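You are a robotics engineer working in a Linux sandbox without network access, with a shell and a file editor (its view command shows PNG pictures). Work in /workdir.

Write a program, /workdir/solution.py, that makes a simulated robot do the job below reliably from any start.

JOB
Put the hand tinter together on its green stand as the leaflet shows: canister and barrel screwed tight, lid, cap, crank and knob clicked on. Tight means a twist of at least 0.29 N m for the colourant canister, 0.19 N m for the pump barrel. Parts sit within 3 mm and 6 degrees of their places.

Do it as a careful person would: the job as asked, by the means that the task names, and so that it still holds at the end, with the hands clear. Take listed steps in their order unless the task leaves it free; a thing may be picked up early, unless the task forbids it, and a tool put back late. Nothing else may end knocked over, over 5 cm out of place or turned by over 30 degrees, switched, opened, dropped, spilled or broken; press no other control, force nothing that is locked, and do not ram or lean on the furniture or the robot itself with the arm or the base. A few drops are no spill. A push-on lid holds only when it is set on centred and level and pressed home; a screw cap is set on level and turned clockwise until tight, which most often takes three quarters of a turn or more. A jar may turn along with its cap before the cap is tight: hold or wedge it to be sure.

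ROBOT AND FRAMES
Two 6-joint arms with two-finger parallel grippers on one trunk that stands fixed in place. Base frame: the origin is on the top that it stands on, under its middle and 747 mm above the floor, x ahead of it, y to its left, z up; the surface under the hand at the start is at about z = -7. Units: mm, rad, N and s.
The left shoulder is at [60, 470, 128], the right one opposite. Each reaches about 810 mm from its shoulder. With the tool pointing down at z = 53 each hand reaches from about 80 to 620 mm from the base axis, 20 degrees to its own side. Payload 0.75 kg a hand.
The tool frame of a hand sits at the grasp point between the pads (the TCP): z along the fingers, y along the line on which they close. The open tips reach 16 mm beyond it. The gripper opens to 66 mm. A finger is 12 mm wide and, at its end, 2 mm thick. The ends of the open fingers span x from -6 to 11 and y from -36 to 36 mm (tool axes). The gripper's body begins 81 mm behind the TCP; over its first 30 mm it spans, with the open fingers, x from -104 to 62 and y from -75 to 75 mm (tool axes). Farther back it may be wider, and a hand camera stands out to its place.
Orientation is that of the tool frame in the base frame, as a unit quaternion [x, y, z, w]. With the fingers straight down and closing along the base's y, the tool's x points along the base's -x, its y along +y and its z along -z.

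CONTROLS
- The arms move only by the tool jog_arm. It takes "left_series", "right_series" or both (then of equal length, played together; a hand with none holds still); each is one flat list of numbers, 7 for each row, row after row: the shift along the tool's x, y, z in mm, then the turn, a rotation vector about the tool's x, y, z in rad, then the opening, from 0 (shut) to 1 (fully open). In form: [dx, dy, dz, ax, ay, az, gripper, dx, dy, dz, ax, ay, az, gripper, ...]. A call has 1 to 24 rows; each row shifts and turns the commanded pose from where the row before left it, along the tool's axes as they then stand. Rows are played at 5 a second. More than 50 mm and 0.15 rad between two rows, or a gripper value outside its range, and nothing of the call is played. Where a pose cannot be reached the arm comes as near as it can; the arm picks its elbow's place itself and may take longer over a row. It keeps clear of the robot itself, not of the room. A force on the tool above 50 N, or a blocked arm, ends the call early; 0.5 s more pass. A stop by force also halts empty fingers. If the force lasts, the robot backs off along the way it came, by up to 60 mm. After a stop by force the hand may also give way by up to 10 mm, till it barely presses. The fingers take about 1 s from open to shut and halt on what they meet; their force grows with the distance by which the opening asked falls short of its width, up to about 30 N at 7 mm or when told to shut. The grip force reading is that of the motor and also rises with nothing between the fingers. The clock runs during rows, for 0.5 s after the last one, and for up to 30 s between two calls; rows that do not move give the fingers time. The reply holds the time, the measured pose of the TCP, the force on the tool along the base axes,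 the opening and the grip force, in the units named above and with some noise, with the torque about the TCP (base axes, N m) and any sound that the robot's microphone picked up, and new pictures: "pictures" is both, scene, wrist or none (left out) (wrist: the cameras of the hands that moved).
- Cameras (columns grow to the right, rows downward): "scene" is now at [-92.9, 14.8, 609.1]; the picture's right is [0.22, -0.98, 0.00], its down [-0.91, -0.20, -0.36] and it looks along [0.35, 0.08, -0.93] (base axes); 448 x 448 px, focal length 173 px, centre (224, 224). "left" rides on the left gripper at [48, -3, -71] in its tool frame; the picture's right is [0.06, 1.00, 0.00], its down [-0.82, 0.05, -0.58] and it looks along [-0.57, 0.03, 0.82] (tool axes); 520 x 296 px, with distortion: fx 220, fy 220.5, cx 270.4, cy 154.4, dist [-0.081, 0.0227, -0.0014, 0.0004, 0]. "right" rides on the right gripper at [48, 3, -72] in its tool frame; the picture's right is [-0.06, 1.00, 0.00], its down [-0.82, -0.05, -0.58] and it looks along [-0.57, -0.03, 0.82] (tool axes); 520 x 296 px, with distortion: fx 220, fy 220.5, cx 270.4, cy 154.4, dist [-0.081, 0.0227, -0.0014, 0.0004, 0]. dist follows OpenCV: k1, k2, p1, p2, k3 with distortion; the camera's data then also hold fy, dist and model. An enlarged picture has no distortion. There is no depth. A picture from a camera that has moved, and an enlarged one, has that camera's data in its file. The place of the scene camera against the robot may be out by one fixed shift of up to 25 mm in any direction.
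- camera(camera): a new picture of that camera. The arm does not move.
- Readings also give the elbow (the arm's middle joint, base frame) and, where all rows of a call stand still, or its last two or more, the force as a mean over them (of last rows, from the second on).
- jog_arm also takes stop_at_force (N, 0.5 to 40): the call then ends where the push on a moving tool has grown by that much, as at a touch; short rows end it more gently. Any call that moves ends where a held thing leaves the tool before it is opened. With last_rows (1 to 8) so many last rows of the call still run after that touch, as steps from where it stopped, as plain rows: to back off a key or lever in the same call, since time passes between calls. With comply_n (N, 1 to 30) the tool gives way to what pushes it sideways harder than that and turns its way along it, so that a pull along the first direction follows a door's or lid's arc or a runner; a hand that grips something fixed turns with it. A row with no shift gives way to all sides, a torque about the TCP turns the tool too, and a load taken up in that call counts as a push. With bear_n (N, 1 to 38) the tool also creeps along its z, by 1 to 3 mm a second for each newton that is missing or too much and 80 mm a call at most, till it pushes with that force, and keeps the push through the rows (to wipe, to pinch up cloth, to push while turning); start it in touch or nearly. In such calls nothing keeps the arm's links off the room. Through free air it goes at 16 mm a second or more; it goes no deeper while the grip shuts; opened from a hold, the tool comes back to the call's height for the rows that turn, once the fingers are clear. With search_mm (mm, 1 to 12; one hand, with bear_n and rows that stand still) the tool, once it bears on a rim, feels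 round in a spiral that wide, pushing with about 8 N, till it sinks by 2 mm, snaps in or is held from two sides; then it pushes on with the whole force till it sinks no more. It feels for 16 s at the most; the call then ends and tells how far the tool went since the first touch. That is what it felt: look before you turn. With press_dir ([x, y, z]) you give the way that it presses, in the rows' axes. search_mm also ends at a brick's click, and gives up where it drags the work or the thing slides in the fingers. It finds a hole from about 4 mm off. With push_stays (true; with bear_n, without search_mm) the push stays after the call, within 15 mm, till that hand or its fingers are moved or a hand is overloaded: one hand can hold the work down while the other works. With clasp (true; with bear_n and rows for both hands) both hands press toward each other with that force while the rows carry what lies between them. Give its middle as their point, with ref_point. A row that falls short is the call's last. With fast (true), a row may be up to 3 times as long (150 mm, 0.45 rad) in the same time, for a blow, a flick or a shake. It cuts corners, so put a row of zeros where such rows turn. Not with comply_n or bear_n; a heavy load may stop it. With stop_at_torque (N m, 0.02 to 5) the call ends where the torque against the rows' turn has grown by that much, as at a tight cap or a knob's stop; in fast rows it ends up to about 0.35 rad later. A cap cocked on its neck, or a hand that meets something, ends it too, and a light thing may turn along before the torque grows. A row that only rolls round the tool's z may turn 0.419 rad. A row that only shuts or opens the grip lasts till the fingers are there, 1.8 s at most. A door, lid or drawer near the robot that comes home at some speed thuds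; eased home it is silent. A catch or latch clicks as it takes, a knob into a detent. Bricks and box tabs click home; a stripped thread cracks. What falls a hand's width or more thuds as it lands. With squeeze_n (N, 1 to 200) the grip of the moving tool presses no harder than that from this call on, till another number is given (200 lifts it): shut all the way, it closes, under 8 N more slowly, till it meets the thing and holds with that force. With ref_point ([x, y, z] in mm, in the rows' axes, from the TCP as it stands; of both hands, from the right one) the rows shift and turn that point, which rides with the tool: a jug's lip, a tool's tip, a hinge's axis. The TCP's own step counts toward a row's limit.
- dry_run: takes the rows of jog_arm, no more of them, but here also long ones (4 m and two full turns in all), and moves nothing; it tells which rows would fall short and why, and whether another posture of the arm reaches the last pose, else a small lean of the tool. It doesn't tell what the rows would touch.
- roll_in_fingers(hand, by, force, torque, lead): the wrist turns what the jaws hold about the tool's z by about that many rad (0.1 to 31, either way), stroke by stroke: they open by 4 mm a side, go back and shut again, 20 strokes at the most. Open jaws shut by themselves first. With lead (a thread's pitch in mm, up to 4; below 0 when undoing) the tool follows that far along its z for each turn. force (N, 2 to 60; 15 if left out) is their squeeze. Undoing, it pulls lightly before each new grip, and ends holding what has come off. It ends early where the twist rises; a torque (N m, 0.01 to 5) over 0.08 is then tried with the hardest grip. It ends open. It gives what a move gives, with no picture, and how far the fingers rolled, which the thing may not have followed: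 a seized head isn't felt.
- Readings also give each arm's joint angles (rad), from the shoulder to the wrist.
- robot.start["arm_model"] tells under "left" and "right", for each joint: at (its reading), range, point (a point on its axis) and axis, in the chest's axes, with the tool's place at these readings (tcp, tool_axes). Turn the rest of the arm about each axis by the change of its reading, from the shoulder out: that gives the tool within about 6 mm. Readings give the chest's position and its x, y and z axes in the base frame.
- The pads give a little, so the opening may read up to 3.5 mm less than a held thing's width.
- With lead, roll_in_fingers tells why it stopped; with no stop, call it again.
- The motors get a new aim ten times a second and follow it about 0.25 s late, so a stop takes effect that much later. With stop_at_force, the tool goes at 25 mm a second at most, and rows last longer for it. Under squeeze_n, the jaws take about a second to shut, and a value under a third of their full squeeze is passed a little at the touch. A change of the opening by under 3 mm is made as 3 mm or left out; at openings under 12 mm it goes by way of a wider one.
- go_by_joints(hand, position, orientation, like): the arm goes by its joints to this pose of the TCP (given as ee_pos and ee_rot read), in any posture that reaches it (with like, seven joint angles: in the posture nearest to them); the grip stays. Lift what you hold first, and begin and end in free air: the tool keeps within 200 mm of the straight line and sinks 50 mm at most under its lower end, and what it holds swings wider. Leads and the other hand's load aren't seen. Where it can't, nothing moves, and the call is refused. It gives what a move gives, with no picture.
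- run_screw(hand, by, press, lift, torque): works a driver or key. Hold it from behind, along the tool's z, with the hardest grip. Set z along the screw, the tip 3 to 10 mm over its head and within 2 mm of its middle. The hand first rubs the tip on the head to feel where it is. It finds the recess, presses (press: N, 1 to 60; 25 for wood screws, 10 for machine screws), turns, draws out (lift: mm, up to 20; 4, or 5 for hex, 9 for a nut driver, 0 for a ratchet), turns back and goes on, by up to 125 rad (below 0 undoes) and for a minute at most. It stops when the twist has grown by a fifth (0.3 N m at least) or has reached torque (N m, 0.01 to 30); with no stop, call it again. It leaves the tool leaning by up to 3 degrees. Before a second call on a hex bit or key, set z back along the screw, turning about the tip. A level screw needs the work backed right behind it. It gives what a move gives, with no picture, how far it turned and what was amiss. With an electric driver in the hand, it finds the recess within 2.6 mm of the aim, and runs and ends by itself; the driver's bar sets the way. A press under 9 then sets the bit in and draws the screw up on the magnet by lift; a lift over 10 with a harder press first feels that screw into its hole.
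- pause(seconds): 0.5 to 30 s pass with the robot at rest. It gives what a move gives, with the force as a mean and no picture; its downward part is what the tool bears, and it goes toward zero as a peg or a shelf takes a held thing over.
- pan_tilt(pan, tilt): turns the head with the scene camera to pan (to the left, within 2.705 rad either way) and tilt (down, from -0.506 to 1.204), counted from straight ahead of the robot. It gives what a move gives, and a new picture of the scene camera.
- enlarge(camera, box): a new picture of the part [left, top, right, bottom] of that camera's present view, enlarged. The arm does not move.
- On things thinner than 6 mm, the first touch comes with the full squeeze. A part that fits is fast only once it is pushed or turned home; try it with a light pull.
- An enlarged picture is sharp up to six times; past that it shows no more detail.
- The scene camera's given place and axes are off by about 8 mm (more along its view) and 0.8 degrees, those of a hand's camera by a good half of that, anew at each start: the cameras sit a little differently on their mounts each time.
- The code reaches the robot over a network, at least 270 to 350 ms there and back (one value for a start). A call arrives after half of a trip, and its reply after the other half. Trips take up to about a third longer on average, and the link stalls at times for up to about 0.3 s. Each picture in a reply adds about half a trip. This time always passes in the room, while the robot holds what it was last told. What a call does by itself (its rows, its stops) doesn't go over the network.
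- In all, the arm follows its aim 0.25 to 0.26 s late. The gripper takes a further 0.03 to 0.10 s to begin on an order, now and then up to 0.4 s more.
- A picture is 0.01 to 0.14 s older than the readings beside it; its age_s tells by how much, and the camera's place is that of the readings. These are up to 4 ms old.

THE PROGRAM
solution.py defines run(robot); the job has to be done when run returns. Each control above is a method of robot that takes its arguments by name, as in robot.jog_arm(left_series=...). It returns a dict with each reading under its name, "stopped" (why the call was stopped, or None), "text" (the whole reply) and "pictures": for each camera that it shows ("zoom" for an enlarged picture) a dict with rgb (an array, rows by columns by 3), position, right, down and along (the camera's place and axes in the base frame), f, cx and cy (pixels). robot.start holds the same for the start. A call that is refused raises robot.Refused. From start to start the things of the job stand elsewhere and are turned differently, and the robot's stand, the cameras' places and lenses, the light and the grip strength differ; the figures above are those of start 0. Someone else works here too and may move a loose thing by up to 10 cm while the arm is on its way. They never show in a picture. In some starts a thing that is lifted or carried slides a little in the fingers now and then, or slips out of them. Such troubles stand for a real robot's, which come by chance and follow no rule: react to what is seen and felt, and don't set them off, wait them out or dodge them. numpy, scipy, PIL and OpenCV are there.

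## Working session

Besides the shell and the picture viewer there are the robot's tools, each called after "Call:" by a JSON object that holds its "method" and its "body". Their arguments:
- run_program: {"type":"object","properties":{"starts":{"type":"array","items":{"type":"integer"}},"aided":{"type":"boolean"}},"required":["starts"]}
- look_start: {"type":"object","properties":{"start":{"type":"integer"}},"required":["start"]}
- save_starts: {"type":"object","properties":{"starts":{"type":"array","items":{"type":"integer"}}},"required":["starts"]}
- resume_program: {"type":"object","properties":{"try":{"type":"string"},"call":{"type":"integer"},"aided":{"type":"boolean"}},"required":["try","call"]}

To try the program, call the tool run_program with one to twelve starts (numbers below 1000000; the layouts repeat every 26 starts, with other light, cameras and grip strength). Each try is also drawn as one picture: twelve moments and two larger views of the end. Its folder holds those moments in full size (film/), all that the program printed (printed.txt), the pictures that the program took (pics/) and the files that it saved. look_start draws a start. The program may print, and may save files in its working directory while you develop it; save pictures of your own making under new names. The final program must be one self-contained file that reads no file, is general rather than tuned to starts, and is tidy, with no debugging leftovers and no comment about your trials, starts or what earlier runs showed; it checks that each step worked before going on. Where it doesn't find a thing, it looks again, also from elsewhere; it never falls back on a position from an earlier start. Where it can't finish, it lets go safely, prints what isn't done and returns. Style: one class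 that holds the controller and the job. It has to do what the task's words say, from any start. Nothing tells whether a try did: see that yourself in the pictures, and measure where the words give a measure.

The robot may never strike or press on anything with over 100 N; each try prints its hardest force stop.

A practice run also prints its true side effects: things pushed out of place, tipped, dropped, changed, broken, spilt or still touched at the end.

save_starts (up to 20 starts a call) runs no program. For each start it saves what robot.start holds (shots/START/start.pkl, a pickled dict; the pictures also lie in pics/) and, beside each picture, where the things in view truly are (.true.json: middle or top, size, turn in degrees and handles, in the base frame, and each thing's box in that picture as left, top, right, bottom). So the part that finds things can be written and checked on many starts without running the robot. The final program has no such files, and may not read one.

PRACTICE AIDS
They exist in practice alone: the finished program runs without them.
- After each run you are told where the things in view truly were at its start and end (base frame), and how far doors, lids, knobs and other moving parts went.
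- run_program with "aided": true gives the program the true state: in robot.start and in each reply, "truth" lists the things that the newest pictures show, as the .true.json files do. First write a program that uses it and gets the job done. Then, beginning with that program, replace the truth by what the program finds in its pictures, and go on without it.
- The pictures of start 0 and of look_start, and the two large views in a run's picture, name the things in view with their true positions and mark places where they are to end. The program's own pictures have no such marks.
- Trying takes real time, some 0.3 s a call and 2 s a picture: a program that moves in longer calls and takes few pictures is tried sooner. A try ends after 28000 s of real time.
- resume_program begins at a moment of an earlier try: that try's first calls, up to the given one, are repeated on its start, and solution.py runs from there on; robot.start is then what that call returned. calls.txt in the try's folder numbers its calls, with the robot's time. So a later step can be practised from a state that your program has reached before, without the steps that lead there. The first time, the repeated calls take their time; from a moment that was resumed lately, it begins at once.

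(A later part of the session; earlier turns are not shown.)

```bash
cd /workdir && ls && ls runs 2>/dev/null | tail -20; cat bad.sh tr.sh
```

```text
__pycache__
ba0.py
ba1.py
ba2.py
bad.sh
build.sh
cal.pkl
cal0.py
cal1.py
cal2.py
cal3.py
cal4.py
cmdq.py
crank0.py
det0.py
det1.py
dev.py
dims0.py
dims1.py
ed.py
err0.py
err1.py
exp1.py
exp1a.py
fing.py
fing2.py
fit0.py
gt.pkl
gt.py
gt2.py
mech.py
mont.py
parts
pics
proto.py
py
rd.py
runs
scr.py
shots
show_gt.py
sol.py
solution.py
start0
t1.py
t10.py
t11.py
t12.py
t13.py
t14.py
t2.py
t3.py
t4.py
t5.py
t6.py
t7.py
t8.py
t9.py
tr.sh
tracer.py
vis.py
wrapper.py
041_start5
041_start6
041_start7
041_start8
041_start9
042_start0
042_start5
043_start10
044_start12
044_start26
044_start27
044_start28
044_start29
044_start30
044_start33
044_start34
044_start37
044_start5
044_start6
044_start9
#!/bin/bash
# only the unusual lines
/workdir/tr.sh "$@" | grep -v -E "^ #.* FS| base |survey| room | plan (left|right) |settle [0-7] |STEP|look [a-z]* r(1\.|0\.[789])[0-9]* moved \[ ?-?[0-3]\.[0-9]? +-?[0-3]\.[0-9]? +-?[0-3]\.|inspect True|load r(1\.|0\.[89])[0-9]* sh[0-9.]* \[ ?-?0\.[0-9]? +-?0\.[0-9]? +-?[01]\.[0-9]? ?\] \[ ?-?[0-2]\.[0-9]? +-?[0-2]\.| lower .* ok |torque grew|heard: snap" | awk '{if ($3=="take") {t=$0} else {if (t!="" && $0 !~ /^ /) print t; t=""; print}}' | cut -c1-140
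#!/bin/bash
# tr.sh run from to
awk -v a=${2:-0} -v b=${3:-99999} '{if ($1 ~ /^[0-9]+$/) n=$1; else if ($1 ~ /^#[0-9]+$/) n=substr($1,2)+0; if (n>=a && n<=b) print}' /workdir/runs/$1/trace.txt | sed 's/the force on the tool changed by as much as was asked/FS/; s/the left tool went since the first touch/went/; s/  */ /g'| cut -c1-190
```

```bash
cd /workdir && wc -l parts/*.py && cat parts/h_*.py
```

```text
   183 parts/a_geometry.py
   117 parts/b_models.py
   146 parts/c_vision.py
   247 parts/d_search.py
   130 parts/e_arm.py
   318 parts/f_control.py
   262 parts/g_seeing.py
   548 parts/h_job.py
  1951 total
    # ------------------------------------------------------------ choosing a grasp

    def ease(self, side, name, pose, rise):
        """How well each grasp of a part at a pose can be come to, and left upward by rise."""
        grasps = grasps_of(name)
        tools = pose @ grasps.tools
        index = np.flatnonzero((tools[:, 2, 2] < -0.3) & (abs(tools[:, 2, 1]) < 0.55))
        tools = tools[index]
        q = inverse(side, np.array([tools, tools @ shift(0, 0, -20), tools @ shift(0, 0, -NEAR),
                                    shift(0, 0, min(rise / 2, 25)) @ tools, shift(0, 0, rise) @ tools]))
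        score, others = np.full(len(index), -np.inf), self.obstacles(name) + self.limits
        for opening in np.unique(grasps.opening):
            some = np.flatnonzero(self.reaches(side, q).all(0) & (grasps.opening[index] == opening))
            balls = arm_balls(side, q[:, some], hand_balls(opening))
            above, slim = balls[..., 2] - balls[..., 3] - self.table.height, balls[..., 3] < 11
            high = np.where(slim, above - min(self.sunk(name, pose), 0) > 1.2, above > 4).all((0, 2))
            some, balls = some[high], balls[:, high]
            if len(some):
                slim = balls[0, 0, :, 3] < 11
                tips = clearance(balls[:, :, slim], others, 8).min(0)
                rest = clearance(balls[:, :, ~slim], others, 16).min(0)
                trunk = clearance(placed(tools[some], hand_balls(opening)), self.trunk, 50)
                score[some] = np.where((tips > 1) & (rest > 1),
                                       1.5 * (tips - 8) + 0.8 * (rest - 16) + 0.2 * (trunk - 50), -np.inf)
        score -= awkwardness(q).max(0) + 8 * abs(tools[:, 2, 1])
        for bad in self.bad_grasps:
            score -= [5 * (norm(bad[:3, 3] - t[:3, 3]) < 25 and angle_between(bad, t) < 25 * DEG) for t in tools]
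        good = score > -np.inf
        return Record(side=side, pose=pose, rise=rise, index=index[good], score=score[good], q=q[0, good])

    def sunk(self, name, pose):
        """The height of a part's lowest point over the table; below zero by the error of measurement."""
        return apply(pose, corners_of(SHAPES[name]))[:, 2].min() - self.table.height

    def carry(self, name, here, there):
        """The best way to take a part from one pose to another in one grip."""
        grasps = grasps_of(name)
        if not len(here.index) or not len(there.index):
            return Record(score=-np.inf)
        start = here.score - grasps.cost[here.index] - 1.5 * np.sqrt(abs(here.q - self.joints(here.side)).max(1))
        total = start[:, None] + there.score - 0.5 * abs(here.q[:, None] - there.q).max(2)
        total[grasps.key[here.index, None] != grasps.key[there.index]] = -np.inf
        i, j = np.unravel_index(total.argmax(), total.shape)
        first, second = here.index[i], there.index[j]
        return Record(score=total[i, j], name=name, side=here.side, rise=here.rise, goal=there.pose, direct=False,
                      tool=here.pose @ grasps.tools[first], grasp=grasps.tools[second],
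                      width=grasps.width[first], opening=grasps.opening[first])

    def plan(self, step, favoured):
        """How to move a part next: to its place, or to a spot where it can be gripped better."""
        name, pose = step.name, self.loose[step.name].pose
        entry = self.on_stand(step.x, step.entry)[:3, 3] - pose[:3, 3]
        rise = max(45, entry[2] + 12) if norm(entry[:2]) < 30 else 45
        home = self.ease('left', name, self.on_stand(step.x, step.rest), step.entry - step.rest + HOVER)
        here = [self.ease('left', name, pose, rise)]
        best = self.carry(name, here[0], home)
        best.direct = True
        best.score += 10 * (favoured == 'left')
        if best.score < -20 or favoured == 'right':
            here = [h for h in (*here, self.ease('right', name, pose, rise)) if len(h.index)]
            for spot in self.free_spots(name) if here else []:
                for (stage, onward), h in product(self.stages(name, spot, home), here):
                    option = self.carry(name, h, stage if h.side == 'left' else self.ease('right', name, stage.pose, 45))
                    option.score += onward / 2 - 6 - 3 * (stage.pose[2, 2] < 0.9) + 10 * (h.side == favoured)
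                    best = max(best, option, key=lambda o: o.score)
        return best if best.score > -np.inf else None

    def stages(self, name, spot, home):
        """The ways to set a part down on a spot, each with how well it gets home from there."""
        stages = [self.ease('left', name, shift(*spot) @ rest, 45) for rest in set_downs(name)]
        onward = [max(self.carry(name, stage, home).score, -150) for stage in stages]
        regrips = np.array([[self.carry(name, first, second).score - 15 for second in stages] for first in stages])
        for _ in range(2):
            onward = np.maximum(onward, (regrips + onward).max(1))
        return list(zip(stages, onward))

    def allowed_plan(self, step, favoured):
        for _ in range(10):
            plan = self.plan(step, favoured)
            if not plan or all(self.allows(plan.side, plan.tool @ shift(0, 0, -back)) for back in (0, NEAR)):
                return plan
            self.bad_grasps += 10 * [plan.tool]
        return None

    def free_spots(self, name):
        """A few open places on the table, between the part and the stand."""
        points = np.array([(x, y, self.table.height) for x in range(120, 480, 30) for y in range(-150, 480, 30)])
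        room = np.minimum(clearance(np.c_[points + 10 * Z, np.zeros(len(points))][:, None], self.obstacles(name), 110),
                          [inset(self.table, p) - 30 for p in points])
        merit = room - 0.08 * norm(points - self.last_seen[name], axis=1)
        merit[room < size_of(SHAPES[name]) / 2 + 5] = -np.inf
        chosen = []
        while len(chosen) < 5 and merit.max() > -np.inf:
            chosen.append(points[merit.argmax()])
            merit[norm(points - chosen[-1], axis=1) < 100] = -np.inf
        return chosen

    # ------------------------------------------------------------ handling

    def reach_for(self, step):
        """Bring a hand before a part, looking at it on the way, and return the plan that still holds."""
        name, looked, hopeless = step.name, None, 0
        for count in range(9):
            if name not in self.loose:
                self.search(name)
                looked = None
            plan = self.allowed_plan(step, looked)
            if plan:
                side, before, far = plan.side, plan.tool @ shift(0, 0, -NEAR), plan.tool @ shift(0, 0, -FAR)
                left = untwist(inv(self.tool(side)) @ before)
                if looked == side and norm(left[:3]) < 12 + 2 * count and norm(left[3:]) < 0.3:
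                    return plan
                self.call_on(side)
                if self.hands[side].opening != plan.opening:
                    self.grip(side, plan.opening)
                self.travel(side, far if looked != side and self.room(side, inverse(side, far[None]))[0] > 10 else before)
            else:
                hopeless += 1
                side = hopeless < 3 and self.peek(self.loose[name].place[None], np.ones(1))[0]
                if not side:
                    self.false_places.append((name, self.loose.pop(name).place))
                    raise Mishap('no hand can get at it')
            self.look_over(side, name, 110 if looked != side else 25 + size_of(SHAPES[name]) / 2)
            looked = side
        raise Mishap('its place stays unsure')

    def take(self, plan):
        side, hand = plan.side, self.hands[plan.side]
        if hand.opening != plan.opening:
            self.grip(side, plan.opening)
        self.bad_grasps.append(plan.tool)
        self.reach_in(side, plan.tool)
        self.grip(side, 0, squeeze_n=SOFT_SQUEEZE if plan.name in SOFT else FULL_SQUEEZE)
        del self.loose[plan.name]
        if not -5 < self.reading[side + '_width'] - plan.width < 2:
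            raise Mishap('the grip missed')
        off = inv(self.tool(side)) @ plan.tool
        pose, site = off @ inv(plan.grasp), apply(off, PADS)
        pose = nudged(pose, site, np.r_[-site[1] * Y, pose[1, 2] * np.cross(Y, pose[:3, 2])])  # the pads square it up
        hand.load = Record(name=plan.name, solids=SHAPES[plan.name], width=plan.width, opening=plan.opening, pose=pose)
        if self.glide(side, shift(0, 0, plan.rise) @ self.tool(side), 5, stop_at_force=BUMP + 5):
            raise Mishap('it is caught')
        self.bad_grasps.pop()

    def reach_in(self, side, tool):
        """Bring the open fingers round something, moving along them."""
        for back in (32, 18, 10, 4, 0):
            goal = tool @ shift(0, 0, -back)
            stopped = self.glide(side, goal, 4, free=back > 15, stop_at_force=BUMP)
            if stopped or (back < 15 and norm((self.tool(side) - goal)[:3, 3]) > 6):
                raise Mishap('the fingers met something')
        if norm((self.tool(side) - tool)[:3, 3]) > 1.7:
            self.glide(side, tool)

    def check_load(self, side, view):
        """Measure how the part lies between the fingers: it may have slid or swung."""
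        load, tool = self.hands[side].load, self.tool(side)
        kind, local = KINDS[load.name], Record(**vars(view))
        local.pose, local.hidden_by = inv(tool) @ view.pose, [body(view.shot.fingers, np.eye(4))]
        others = [body(b.solids, inv(tool) @ b.pose) for b in self.mounted.values()]
        squash = 1 - (self.reading[side + '_width'] + 0.8) / load.width if load.name in SOFT else 0
        solids = moved(load.solids, frame(np.eye(3) - squash * np.outer(load.pose[1, :3], load.pose[1, :3])))

        def fit_from(slide, swing):
            pose = nudged(load.pose, PADS, np.r_[-slide * tool[2, :3] * (1, 0, 1), swing * DEG * Y])
            fit = refine([local], body(solids, pose), others, [1.8, 0.8, 1.8, 0.02, 0.05, 0.04], 3.5)
            change = fit.pose @ inv(load.pose)
            surprise = np.hypot(norm(apply(change, PADS) - PADS) / 3, angle_between(fit.pose, load.pose) / (4 * DEG))
            fit.rating = (fit.support + fit.all_round) / 2 / kind.usual - 0.06 * np.log(1 + surprise ** 2)
            return fit

        slides = [s for s in (-16, -11, -7, -3, 0, 3, 7, 12, 17) if abs(s - 4) < max(9, size_of(solids) / 5)]
        fit = max((fit_from(*start) for start in product(slides, (0, -4, 4, -10, 10, -20, 20))),
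                  key=lambda other: other.rating)
        if fit.rating < 0.5 or self.reading[side + '_width'] < 0.75 * load.width:
            raise Mishap('it does not lie well between the fingers')
        load.pose = fit.pose
        return fit

    def lower(self, side, pose, caught, rocks=0):
        """Lower the load to a pose, or until it bears on something. Returns the height of its foot.

        The joints are springs, so the length of a step bounds its push. Below caught it may push harder.
        """
        load, stalls = self.hands[side].load, 0
        reached = self.foot_height(side)
        while reached > pose[2, 3] and stalls < (4 if pose[2, 3] + 7 < reached < caught else 2) and not self.clicked:
            if rocks > 0 and stalls < 2:
                self.rock(side, 3 + 1.5 * stalls)
            else:
                self.glide(side, shift(0, 0, reached - pose[2, 3] - 4 - stalls) @ pose @ inv(load.pose), 2.5)
            before, reached = reached, self.foot_height(side)
            stalls, rocks = (stalls + 1, rocks) if before - reached < 1.1 else (0, rocks - 1)
        return reached

    def let_go(self, side, level=None):
        hand = self.hands[side]
        self.relax(side)
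        load, hand.load = hand.load, None
        pose = self.tool(side) @ load.pose
        self.note(load.name, Record(solids=load.solids, pose=pose, level=level, place=apply(pose, middle_of(load.solids))))
        self.grip(side, load.opening)
        self.withdraw(side)

    def set_down(self, side, pose):
        """Put the load on the table."""
        load = self.hands[side].load
        self.travel(side, shift(0, 0, 35) @ pose @ inv(load.pose))
        self.check_load(side, self.look(side, apply(self.tool(side) @ load.pose, middle_of(load.solids)), 60))
        self.come_down(side, shift(0, 0, 7) @ pose @ inv(load.pose))
        self.lower(side, shift(0, 0, -2) @ pose, -np.inf)
        self.let_go(side, self.table.height)

    def fetch(self, step):
        """Get a part into the left hand, held so that it can go to its place."""
        for _ in range(5):
            plan = self.reach_for(step)
            self.take(plan)
            if plan.direct:
                return
            self.set_down(plan.side, plan.goal)
        raise Mishap('no good grip was found')

    # ------------------------------------------------------------ assembling

    def check_base(self, step, view, others):
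        """Measure where what a part goes on lies, as this posture of the arm sees it."""
        stand = stand_pose(self.errors)
        solids = [s for name in step.on for s in moved(self.mounted[name].solids, inv(stand) @ self.mounted[name].pose)]
        others = others + [b for name, b in self.mounted.items() if name not in step.on]
        fit = refine([view], body(solids, stand), others, [2, 2, 1.5, 0.002, 0.002, 0.002], 3)
        self.bias = (fit.pose @ shift(step.x, 0, step.rest) - stand @ shift(step.x, 0, step.rest))[:3, 3]
        if fit.support < 0.4:
            self.bias = np.zeros(3)
        return fit

    def insert(self, step):
        """Set the part in the left hand on its place, and let go."""
        load = self.hands['left'].load
        for _ in range(3):
            self.travel('left', self.on_stand(step.x, step.entry + HOVER) @ inv(load.pose))
            view = self.look_at_column(step, step.entry + HOVER)
            self.check_load('left', view)
            self.check_base(step, view, [body(load.solids, self.tool('left') @ load.pose)])
            start, end = (self.on_stand(step.x, height) @ inv(load.pose) for height in (step.entry + 5, step.rest))
            self.check_way(start, end)
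            self.come_down('left', start)
            if self.feel_in(step):
                self.let_go('left')
                return
            self.glide('left', shift(0, 0, HOVER - 5) @ start, 5)
        raise Mishap('it does not go in')

    def feel_in(self, step):
        """Lower the load on its place. Where it stands on a rim, lift it and try the next likeliest spot.

        Tells whether it may be let go: it is caught, or else so far down that it cannot fall off.
        """
        grid = np.mgrid[-4:4.1:0.25, -4:4.1:0.25, :1].reshape(3, -1).T
        chance = 1 / (1 + (norm(grid, axis=1) / 2) ** 2)
< truncated lines 270-291 >
...ached > caught - 10 else 8, goal)
            before, reached = reached, self.foot_height('left')
            if reached < caught - 10 <= before:
                self.check_load('left', self.look_at_column(step, step.entry))
            if reached > caught or (inv(held) @ load.pose)[2, 3] > 12:
                break
            force += 3 * (before - reached < 5)
            stalls += before - reached < 1 and reached < home[2, 3] + 6
            reached = self.foot_height('left')
        return self.foot_height('left')

    def check_way(self, start, end):
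        """Make sure that the hand, as it holds the part now, can go from one pose to another."""
        q = inverse('left', between(start, end, 15))
        balls = hand_balls(self.hands['left'].load.opening)
        if not self.reaches('left', q).all() or clearance(arm_balls('left', q, balls), self.obstacles()).min() < -2:
            raise Mishap('it has moved too far between the fingers')

    def look_at_column(self, step, foot):
        low, high = min(foot, step.entry) - 30, max(foot, min(step.entry, step.caught + 30)) + step.height
        low = min(low, step.rest) if step.entry - step.rest < 50 else low
        return self.look_at('left', apply(self.on_stand(step.x, 0), turned('', (36, low), (36, high)).corners))

    def inspect(self, step, heights):
        """Look at a part's place. Tells whether the part stands there, its foot at one of some heights."""
        kind, view = KINDS[step.name], self.look_at_column(step, heights[0])
        self.check_base(step, view, [body(kind.solids, self.on_stand(step.x, heights[0]))])
        place, others = self.on_stand(step.x, 0), [b for name, b in self.mounted.items() if name != step.name]
        known = [inv(place) @ self.loose[step.name].pose] if step.name in self.loose else []
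        known = [pose for pose in known if norm(pose[:2, 3]) < 40]

        def fit_from(pose, spread):
            spreads = [spread, spread, 1 + spread, spread / 35, spread / 35, 0.15]
            fit = refine([view], body(kind.solids, place @ pose), others, spreads, 3.5 if pose[2, 2] > 0.95 else 7)
            fit = rated(view, kind, fit, others)
            if spread == 1:
                fit.rating = fit.all_round / kind.usual * ramp(fit.shown, 0.2, 0.45)
            return fit

        fit = best_of(fit_from(shift(0, 0, foot), 1) for foot in heights)
        rivals = [fit_from(shift(0, 0, foot), 1) for foot in np.arange(max(heights) + 5, step.entry + 3, 4)]
        if fit.rating < 0.85:
            rivals += [fit_from(pose, 5) for pose in known + misplacements(step)]
            rivals += [fit_from(turn(Z, way * DEG) @ shift(0, 0, heights[0]), 1)
                       for way in range(15, 0 if kind.is_round else 360, 15)]
        fit = max(fit, *rivals, key=lambda other: other.rating + 0.12 * (other is fit))
        offset = inv(place) @ fit.pose
        lean, heading = np.arccos(min(offset[2, 2], 1)), 0 if kind.is_round else np.arctan2(offset[1, 0], offset[0, 0])
        heading = np.arctan(np.tan(heading)) if step.name == 'paddle' else heading
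        stands = norm(offset[:2, 3]) < 3 and offset[2, 3] < max(heights) + 3.5 and max(lean / 2, abs(heading)) < 4 * DEG
        if fit.rating > 0.62:
            fit.level = None
            fit.stuck = norm(offset[:2, 3]) < 4.5 and offset[2, 3] < step.caught + 2 and abs(heading) < 4 * DEG
            self.note(step.name, fit)
        elif known:
            del self.loose[step.name]
        return fit.rating > 0.62 and stands

    def confirm(self, step, *heights):
        """Inspect a part from where the hand is, and if that leaves a doubt, from elsewhere too."""
        top, tool = self.on_stand(step.x, step.rest + step.height), self.tool('left')
        steepness = unit((tool @ self.mount('left') - top)[:3, 3])[2]
        if steepness < 0.975 and norm((tool - top)[:2, 3]) < 90 and self.inspect(step, heights):
            if steepness < 0.9 or self.loose[step.name].rating > 0.95:
                return True
        self.face(step)
        return self.inspect(step, heights)

    def free_sector(self, step, tool, opening):
        """The widest angle that the upright hand can roll through round a part, and the pose where that begins."""
        q = np.tile(inverse('left', tool), (59, 1))
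        q[:, 5] = np.linspace(-2.9, 2.9, 59) + self.offsets('left')[5]
        tools = forward('left', q)
        room = np.min([self.room('left', inverse('left', shift(0, 0, height) @ tools), opening, step.name)
                       for height in (step.home - step.rest, 0, 25)], 0)
        runs = [list(run) for free, run in groupby(range(len(room)), lambda i: room[i] > 2) if free]
        run = max(runs, key=len, default=[])
        if len(run) < 3:
            raise Mishap('there is no room to turn it')
        return 0.1 * (len(run) - 1), tools[run[0]]

    def screw(self, step):
        """Turn a part clockwise, stroke by stroke, until the twist shows that it is tight.

        The wrist springs back from such a stop, so last strokes follow in which the pads slip.
        """
        width, height, squeeze = SCREW_GRIPS[step.name]
        opening, clear = min(WIDEST, width + 12), step.height - height + 25
        stroke, first = self.free_sector(step, self.on_stand(step.x, step.rest + height + TIP) @ pointing(0), opening)
        self.grip('left', opening)
        self.travel('left', shift(0, 0, clear) @ first)
        if self.come_down('left', first, stop_at_force=BUMP):
            raise Mishap('the fingers met something')
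        total, limit, stops, tight = 0.0, TURNS + 4, 0, False
        while total < limit - 0.05:
            start = shift(0, 0, -min(total, TURNS) * LEAD) @ first
            self.roll(inverse('left', start)[5] - self.joints('left')[5], 0.35, 0)
            if norm((self.tool('left') - start)[:3, 3]) > 1.3:
                self.glide('left', start, free=True)
            self.grip('left', 0, squeeze_n=squeeze if total < TURNS + 0.5 or tight else FULL_SQUEEZE)
            if not -5 < self.reading['left_width'] - width < 2:
                raise Mishap('it is not between the fingers')
            before, angle = self.joints('left')[5], min(stroke, limit - total, max(TURNS - total, 0) + 0.7)
            stopped = self.roll(angle, 0.2 if total + angle < TURNS - 1 else 0.1, LEAD if total < TURNS else 0,
                                **({} if tight else {'stop_at_torque': 1.25 * step.torque}))
            total += max(self.joints('left')[5] - before, 0) if stopped else angle
            stops = stops + 1 if stopped else 0
            if stopped and (total > TURNS - 1 or stops == 3):
                tight, limit = True, total + 0.4
            self.grip('left', opening)
        self.glide('left', shift(0, 0, clear + 10) @ self.tool('left'))
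        return tight

    def roll(self, angle, step, lead, **options):
        """Turn the left hand about its own axis, going along it by lead for each rad."""
        self.anchor('left')
        hand, count = self.hands['left'], int(abs(angle) / step) + 1
        hand.command = inverse('left', forward('left', hand.command) @ shift(0, 0, lead * angle))
        hand.command[5] += angle
        return self.jog('left', np.tile([0, 0, lead, 0, 0, 1], (count, 1)) * angle / count, **options)

    def press(self, step, pose):
        """Press a part home with the fingertips, until it clicks if it is to. A stiff rod is held by its end."""
        stiff = step.name in STIFF
        height = corners_of([s for s in SHAPES[step.name] if abs(s.middle[0]) < 1])[:, 2].max() - 7 * stiff
        top, home = apply(pose, height * Z), self.on_stand(step.x, step.home + height)[:3, 3]
        tool = self.pressing_pose(step, top, home, pose[:3, 2])
        self.grip('left', step.tips)
        self.travel('left', shift(0, 0, 36) @ tool)
        if self.come_down('left', shift(0, 0, 5) @ tool, stop_at_force=BUMP):
            raise Mishap('the fingers met something')
        self.take_aim('left', (PAD_X, 0, TIP), top, True)
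        self.rock('left', 5)
        if stiff:
            self.grip('left', 0, squeeze_n=FULL_SQUEEZE)
        goal = shift(*home - top) @ tool
        forces = [15, 25, 33, 38] if step.snaps else list(range(10, 39, 4 if stiff else 8))
        while forces and self.tool('left')[2, 3] > goal[2, 3] + (-6 if step.snaps or stiff else 0.5):
            before = self.tool('left')[2, 3]
            self.bear('left', forces[0], 7, goal)
            if before - self.tool('left')[2, 3] < 6 and forces.pop(0) >= step.firmly and self.clicked:
                break
        if stiff:
            self.relax('left')
            self.grip('left', step.tips)
        self.glide('left', shift(0, 0, 40) @ self.tool('left'), 8)
        return self.clicked or not step.snaps

    def pressing_pose(self, step, top, home, axis):
        """The upright hand with its tips on a point, turned so that they would level a cocked part."""
        tools = shift(*top) @ pointing(self.random.uniform(0, 2 * np.pi, 60)) @ shift(-PAD_X, 0, -TIP)
        q = inverse('left', np.array([shift(*way) @ tools for way in (home - top, 0 * Z, 30 * Z)]))
        room = clearance(arm_balls('left', np.nan_to_num(q), hand_balls(step.tips)[hand_balls(0)[:, 3] > 2]),
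                         self.obstacles(step.name), 12).min(0)
        merit = room + 50 * abs(tools[:, :3, 1] @ axis) - awkwardness(q[0]) - abs(q[0] - self.joints('left')).max(1)
        merit[~(self.reaches('left', q).all(0) & (room > 0))] = -np.inf
        if merit.max() == -np.inf:
            raise Mishap('there is no room to press it')
        return tools[merit.argmax()]

    @contextmanager
    def avoiding(self, thing):
        self.furniture.append(thing)
        try:
            yield
        finally:
            self.furniture.pop()

    def face(self, step):
        """Bring the open left hand where it sees a part's place aslant."""
        self.call_on('left')
        self.grip('left', WIDEST)
        target = self.on_stand(step.x, step.rest + step.height / 2)[:3, 3]
        column = turned('', (30, DECK), (30, min(step.entry, step.caught + 60) + step.height))
        with self.avoiding(body([column], self.on_stand(step.x, 0))):
            options = self.vantages('left', target, (150 + step.height / 2, 200 + step.height / 2), 12)
            options = self.random.permutation(options)[:60]
            if not len(options):
                raise Mishap('its place cannot be looked at')
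            part = body(SHAPES[step.name], self.on_stand(step.x, step.rest))
            others = [b for name, b in self.mounted.items() if name != step.name]
            cameras = [Record(pose=tool @ self.mount('left'), hidden_by=[], **vars(HAND_LENS))
                       for tool in forward('left', options)]
            cost = [8 * abs(unit(c.pose[:3, 3] - target)[2] - 0.6) - 5 * outline(c, part, others).shown for c in cameras]
            cost += awkwardness(options) + abs(options - self.joints('left')).max(1) / 2
            self.travel('left', forward('left', options[cost.argmin()]))

    def recover(self):
        """After a mishap: put down what is still held, and draw the hands clear."""
        for side, hand in self.hands.items():
            if hand.load:
                self.put_away(side)
            elif norm(self.tool(side)[:3, 3] - PARKED[side][:3, 3]) > 60:
                if hand.opening == 0:
                    self.grip(side, min(WIDEST, self.reading[side + '_width'] + 12))
                self.withdraw(side)

    def put_away(self, side):
        """Lay the load on a free spot of the table, as it is held, feeling for the table."""
        load, tool = self.hands[side].load, self.tool(side)
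        try:
            self.withdraw(side)
            self.last_seen[load.name] = tool[:3, 3]
            below = apply(frame(tool[:3, :3]) @ load.pose, corners_of(load.solids))[:, 2].min()
            goals = np.array([shift(*spot + (30 - below) * Z) @ turn(Z, angle) @ frame(tool[:3, :3])
                              for spot in self.free_spots(load.name) for angle in (0, 0.7, -0.7, 1.5, -1.5)])
            room = self.room(side, inverse(side, goals.reshape(-1, 4, 4)))
            if len(room) and room.max() > 5:
                self.travel(side, goals[room.argmax()])
                self.lower(side, shift(0, 0, -45) @ self.tool(side) @ load.pose, -np.inf)
        finally:
            if self.hands[side].load:
                self.let_go(side, self.table.height)

    def fit_part(self, step):
        """One attempt at a step of the leaflet. A part that was pressed in vain is lifted and set on again."""
        seated = self.brought and self.confirm(step, step.rest, step.home) and not self.in_vain
        self.in_vain = False
        if not seated:
            self.clicked = False
            self.fetch(step)
            self.brought = True
            self.insert(step)
            seated = self.clicked or self.confirm(step, step.rest)
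        if not seated and not (step.tips and getattr(self.loose.get(step.name), 'stuck', False)):
            raise Mishap('it does not sit on its place')
        if step.torque and not self.screw(step):
            raise Mishap('it does not get tight')
        if not seated or step.firmly or (step.snaps and not self.clicked):
            self.in_vain = not self.press(step, self.on_stand(step.x, step.rest) if seated else self.loose[step.name].pose)
            if self.in_vain:
                raise Mishap('it does not click')
        if (not seated or step.home < step.rest) and not self.confirm(step, step.home):
            raise Mishap('it is not home')
        self.loose.pop(step.name, None)
        self.mounted[step.name] = body(SHAPES[step.name], stand_pose(self.errors) @ shift(step.x, 0, step.home))

    def try_step(self, step):
        """Carry out a step. If it was done before, make sure that it still holds."""
        self.clicked = self.brought = self.mounted.pop(step.name, None) is not None
        self.in_vain = False
        for attempt in range(ATTEMPTS):
            try:
                if attempt:
                    self.recover()
                self.fit_part(step)
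                return
            except (Mishap, self.robot.Refused) as trouble:
                print(f'{step.name}: {trouble}')
        raise Mishap(f'the {step.name} could not be fitted')

    def run(self):
        try:
            self.get_ready()
            for step in STEPS + [step for step in STEPS if step.name in EXPOSED]:
                self.try_step(step)
        except (Mishap, self.robot.Refused) as trouble:
            print(f'Giving up: {trouble}. Not done: {", ".join(self.to_do())}.')
        for finish in (self.recover, lambda: self.park('left'), lambda: self.park('right')):
            try:
                finish()
            except (Mishap, self.robot.Refused) as trouble:
                print(f'While clearing the hands: {trouble}')


def run(robot):
    Assembler(robot).run()
```

```bash
cd /workdir && sed -n 262,295p parts/h_*.py; for r in 9 12 33; do echo "== $r"; ./bad.sh 044_start$r | tail -50; cat runs/044_start$r/printed.txt | tail; done
```

```text
        reached, depth = entry[2], step.caught - 5 if step.name in STIFF else step.rest - 2
        for count in range(6):
            aim, foot = grid[chance.argmax()], self.hands['left'].load.pose[:3, 3]
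            self.take_aim('left', foot, np.r_[entry[:2], reached] + aim, free=reached > entry[2] - 2.5)
            tried = apply(self.tool('left'), foot) - entry
            reached = self.lower('left', shift(*aim) @ self.on_stand(step.x, depth), caught, rocks=3)
            if step.name in STIFF:
                reached = self.drive(step, caught)
            if reached < caught or self.clicked or (count == 5 and reached < entry[2] - 20):
                return True
            chance *= 1 - 0.9 * np.exp(-(norm((grid - tried)[:, :2], axis=1) / 1.1) ** 4)
            self.rock('left', -POISE)
        return False

    def drive(self, step, caught):
        """Push a stiff part in, harder while it hardly moves. Returns the height of its foot."""
        load, home = self.hands['left'].load, self.on_stand(step.x, step.home)
        goal, held = home @ inv(load.pose), load.pose
        force, stalls, reached = 9, 0, self.foot_height('left')
        while force < 37 and reached > home[2, 3] - 4 + 5 * stalls:
            self.bear('left', force, 5 if reached > caught - 10 else 8, goal)
            before, reached = reached, self.foot_height('left')
            if reached < caught - 10 <= before:
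                self.check_load('left', self.look_at_column(step, step.entry))
            if reached > caught or (inv(held) @ load.pose)[2, 3] > 12:
                break
            force += 3 * (before - reached < 5)
            stalls += before - reached < 1 and reached < home[2, 3] + 6
            reached = self.foot_height('left')
        return self.foot_height('left')

    def check_way(self, start, end):
        """Make sure that the hand, as it holds the part now, can go from one pose to another."""
        q = inverse('left', between(start, end, 15))
== 9
 34 t85 cal left 13 [-0.2 -0.3 0.1 -1.9 2.5 -2.4] [-0.6 2. 0.6] stand [244.2 147.8 -9.3] -91.3
 59 t164 cal right 25 [-0.8 -0.1 0.4 1.7 1.8 -4.8] [-3.5 -0.5 10.2] stand [252.1 153.4 -9.4] -91.2
 82 t235 load r0.97 sh0.81 [ 1. -0.1 0.1] [-0.1 -1.7 0.3]
 111 t277 look canister LOST
 111 t277 search canister
 140 t360 load r1.22 sh0.36 [ 1.1 0. -1.7] [-0.1 0.1 -0.4]
 191 t472 screw sum 19.2 n5 5.8/0.07 5.8/0.06 1.5/-0.94 0.3/1.17
 210 t504 load r1.22 sh0.91 [ 0.9 0.3 -2.7] [ 0.1 -0.6 -0.7]
 276 t612 load r1.12 sh0.92 [ 1.3 0. -0.2] [-0.3 -0.6 0.1]
 396 t817 inspect False r0.81 s0.75 sh0.50 [ 0.3 3.4 10.5] [21.5 2.8 -0.2] T [-10. 4.] yaw6 tilt16 foot63
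 401 t830 inspect False r0.25 s0.21 sh0.56 [-0.1 -0.6 2.3] [ 0.1 -0. -0.2] T [-9. 7.] yaw-6 tilt5 foot55
valve: it does not sit on its place
 405 t837 inspect False r0.10 s0.10 sh0.49 [-0.2 0.1 -0.7] [-0. -0. 0.1] T [-9. 7.] yaw-6 tilt5 foot55
 405 t837 search valve
valve: it is not to be seen
 493 t1071 inspect False r0.74 s0.72 sh0.47 [-0.8 1.1 5.2] [45.9 0.7 1.3] T [-9. 7.] yaw-6 tilt5 foot55
 501 t1096 look valve r0.94 moved [-1.6 7. -0.4] tilt 47 sunk 73.9
 505 t1101 look valve r0.68 moved [ 2.2 1. -0.3] tilt 49 sunk 73.7
 513 t1113 take left score -0.8 slant 15 site 21 w 0.0 [224.7 119.6 82.8]
valve: the grip missed
 516 t1117 inspect False r0.80 s0.73 sh0.49 [0.2 1. 2. ] [ 35.3 -32.1 1.6] T [-9. 7.] yaw-6 tilt5 foot55
 522 t1135 inspect False r0.76 s0.68 sh0.53 [ 1.4 3.3 -0. ] [ 37.1 -32.8 -0.2] T [-8. 8.] yaw-6 tilt5 foot55
 527 t1146 look valve r0.92 moved [ 6.4 -2.4 0.1] tilt 47 sunk 69.0
 531 t1150 look valve r0.84 moved [-0.2 -5.4 0.1] tilt 48 sunk 69.1
 539 t1163 take left score -6.5 slant 48 site 20 w 19.4 [246.4 104. 88. ]
valve: the grip missed
Giving up: the valve could not be fitted. Not done: valve, barrel, plunger, cap, collar, knob.
 544 t1178 END ['valve', 'barrel', 'plunger', 'cap', 'collar', 'knob'] 2312s cpu 166
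todo 6
== 12
 37 t91 cal left 13 [ 0. 0.4 -0.2 1.5 -1.5 0.5] [-0.5 1.2 1.2] stand [286.7 225.6 -7.3] -92.7
 65 t177 cal right 25 [ 1.3 0.3 -0.6 -3.7 -0.8 1.1] [ 0.9 -0.9 1.1] stand [282.9 222. -6.6] -93.2
 84 t216 take left score 1.7 slant 0 site 8 w 33.0 [107.4 228.2 14.4]
seal: the grip missed
 86 t219 search seal
 111 t303 take left score 1.7 slant 0 site 8 w 33.0 [107. 230.5 14.3]
seal: the grip missed
 113 t307 search seal
 #138 the held thing left the tool F [-0.3, -2.0, 0.1] Tz 0.02 w 15.9 
 138 t375 take left score 1.7 slant 0 site 8 w 15.9 [105. 227.4 14.6]
seal: it slipped out of the fingers
 141 t380 search seal
 #188 the held thing left the tool F [1.3, -0.9, 0.9] Tz -0.02 w 32.8 
seal: it slipped out of the fingers
Giving up: the seal could not be fitted. Not done: seal, canister, paddle, lid, crank, valve, barrel, plunger, cap, collar, knob.
 192 t480 END ['seal', 'canister', 'paddle', 'lid', 'crank', 'valve', 'barrel', 'plunger', 'cap', 'collar', 'knob'] 1169s cpu 144
todo 11
== 33
 32 t73 cal left 13 [-0.2 0.1 0.5 -1.8 1.1 2.7] [-0.3 3.5 -3.9] stand [237.7 215.7 -10.3] -84.7
 55 t149 cal right 25 [ 0.2 0.1 0.1 0.7 -0.5 2.4] [-0.2 -1.5 4.9] stand [244. 220.6 -9.6] -83.8
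```

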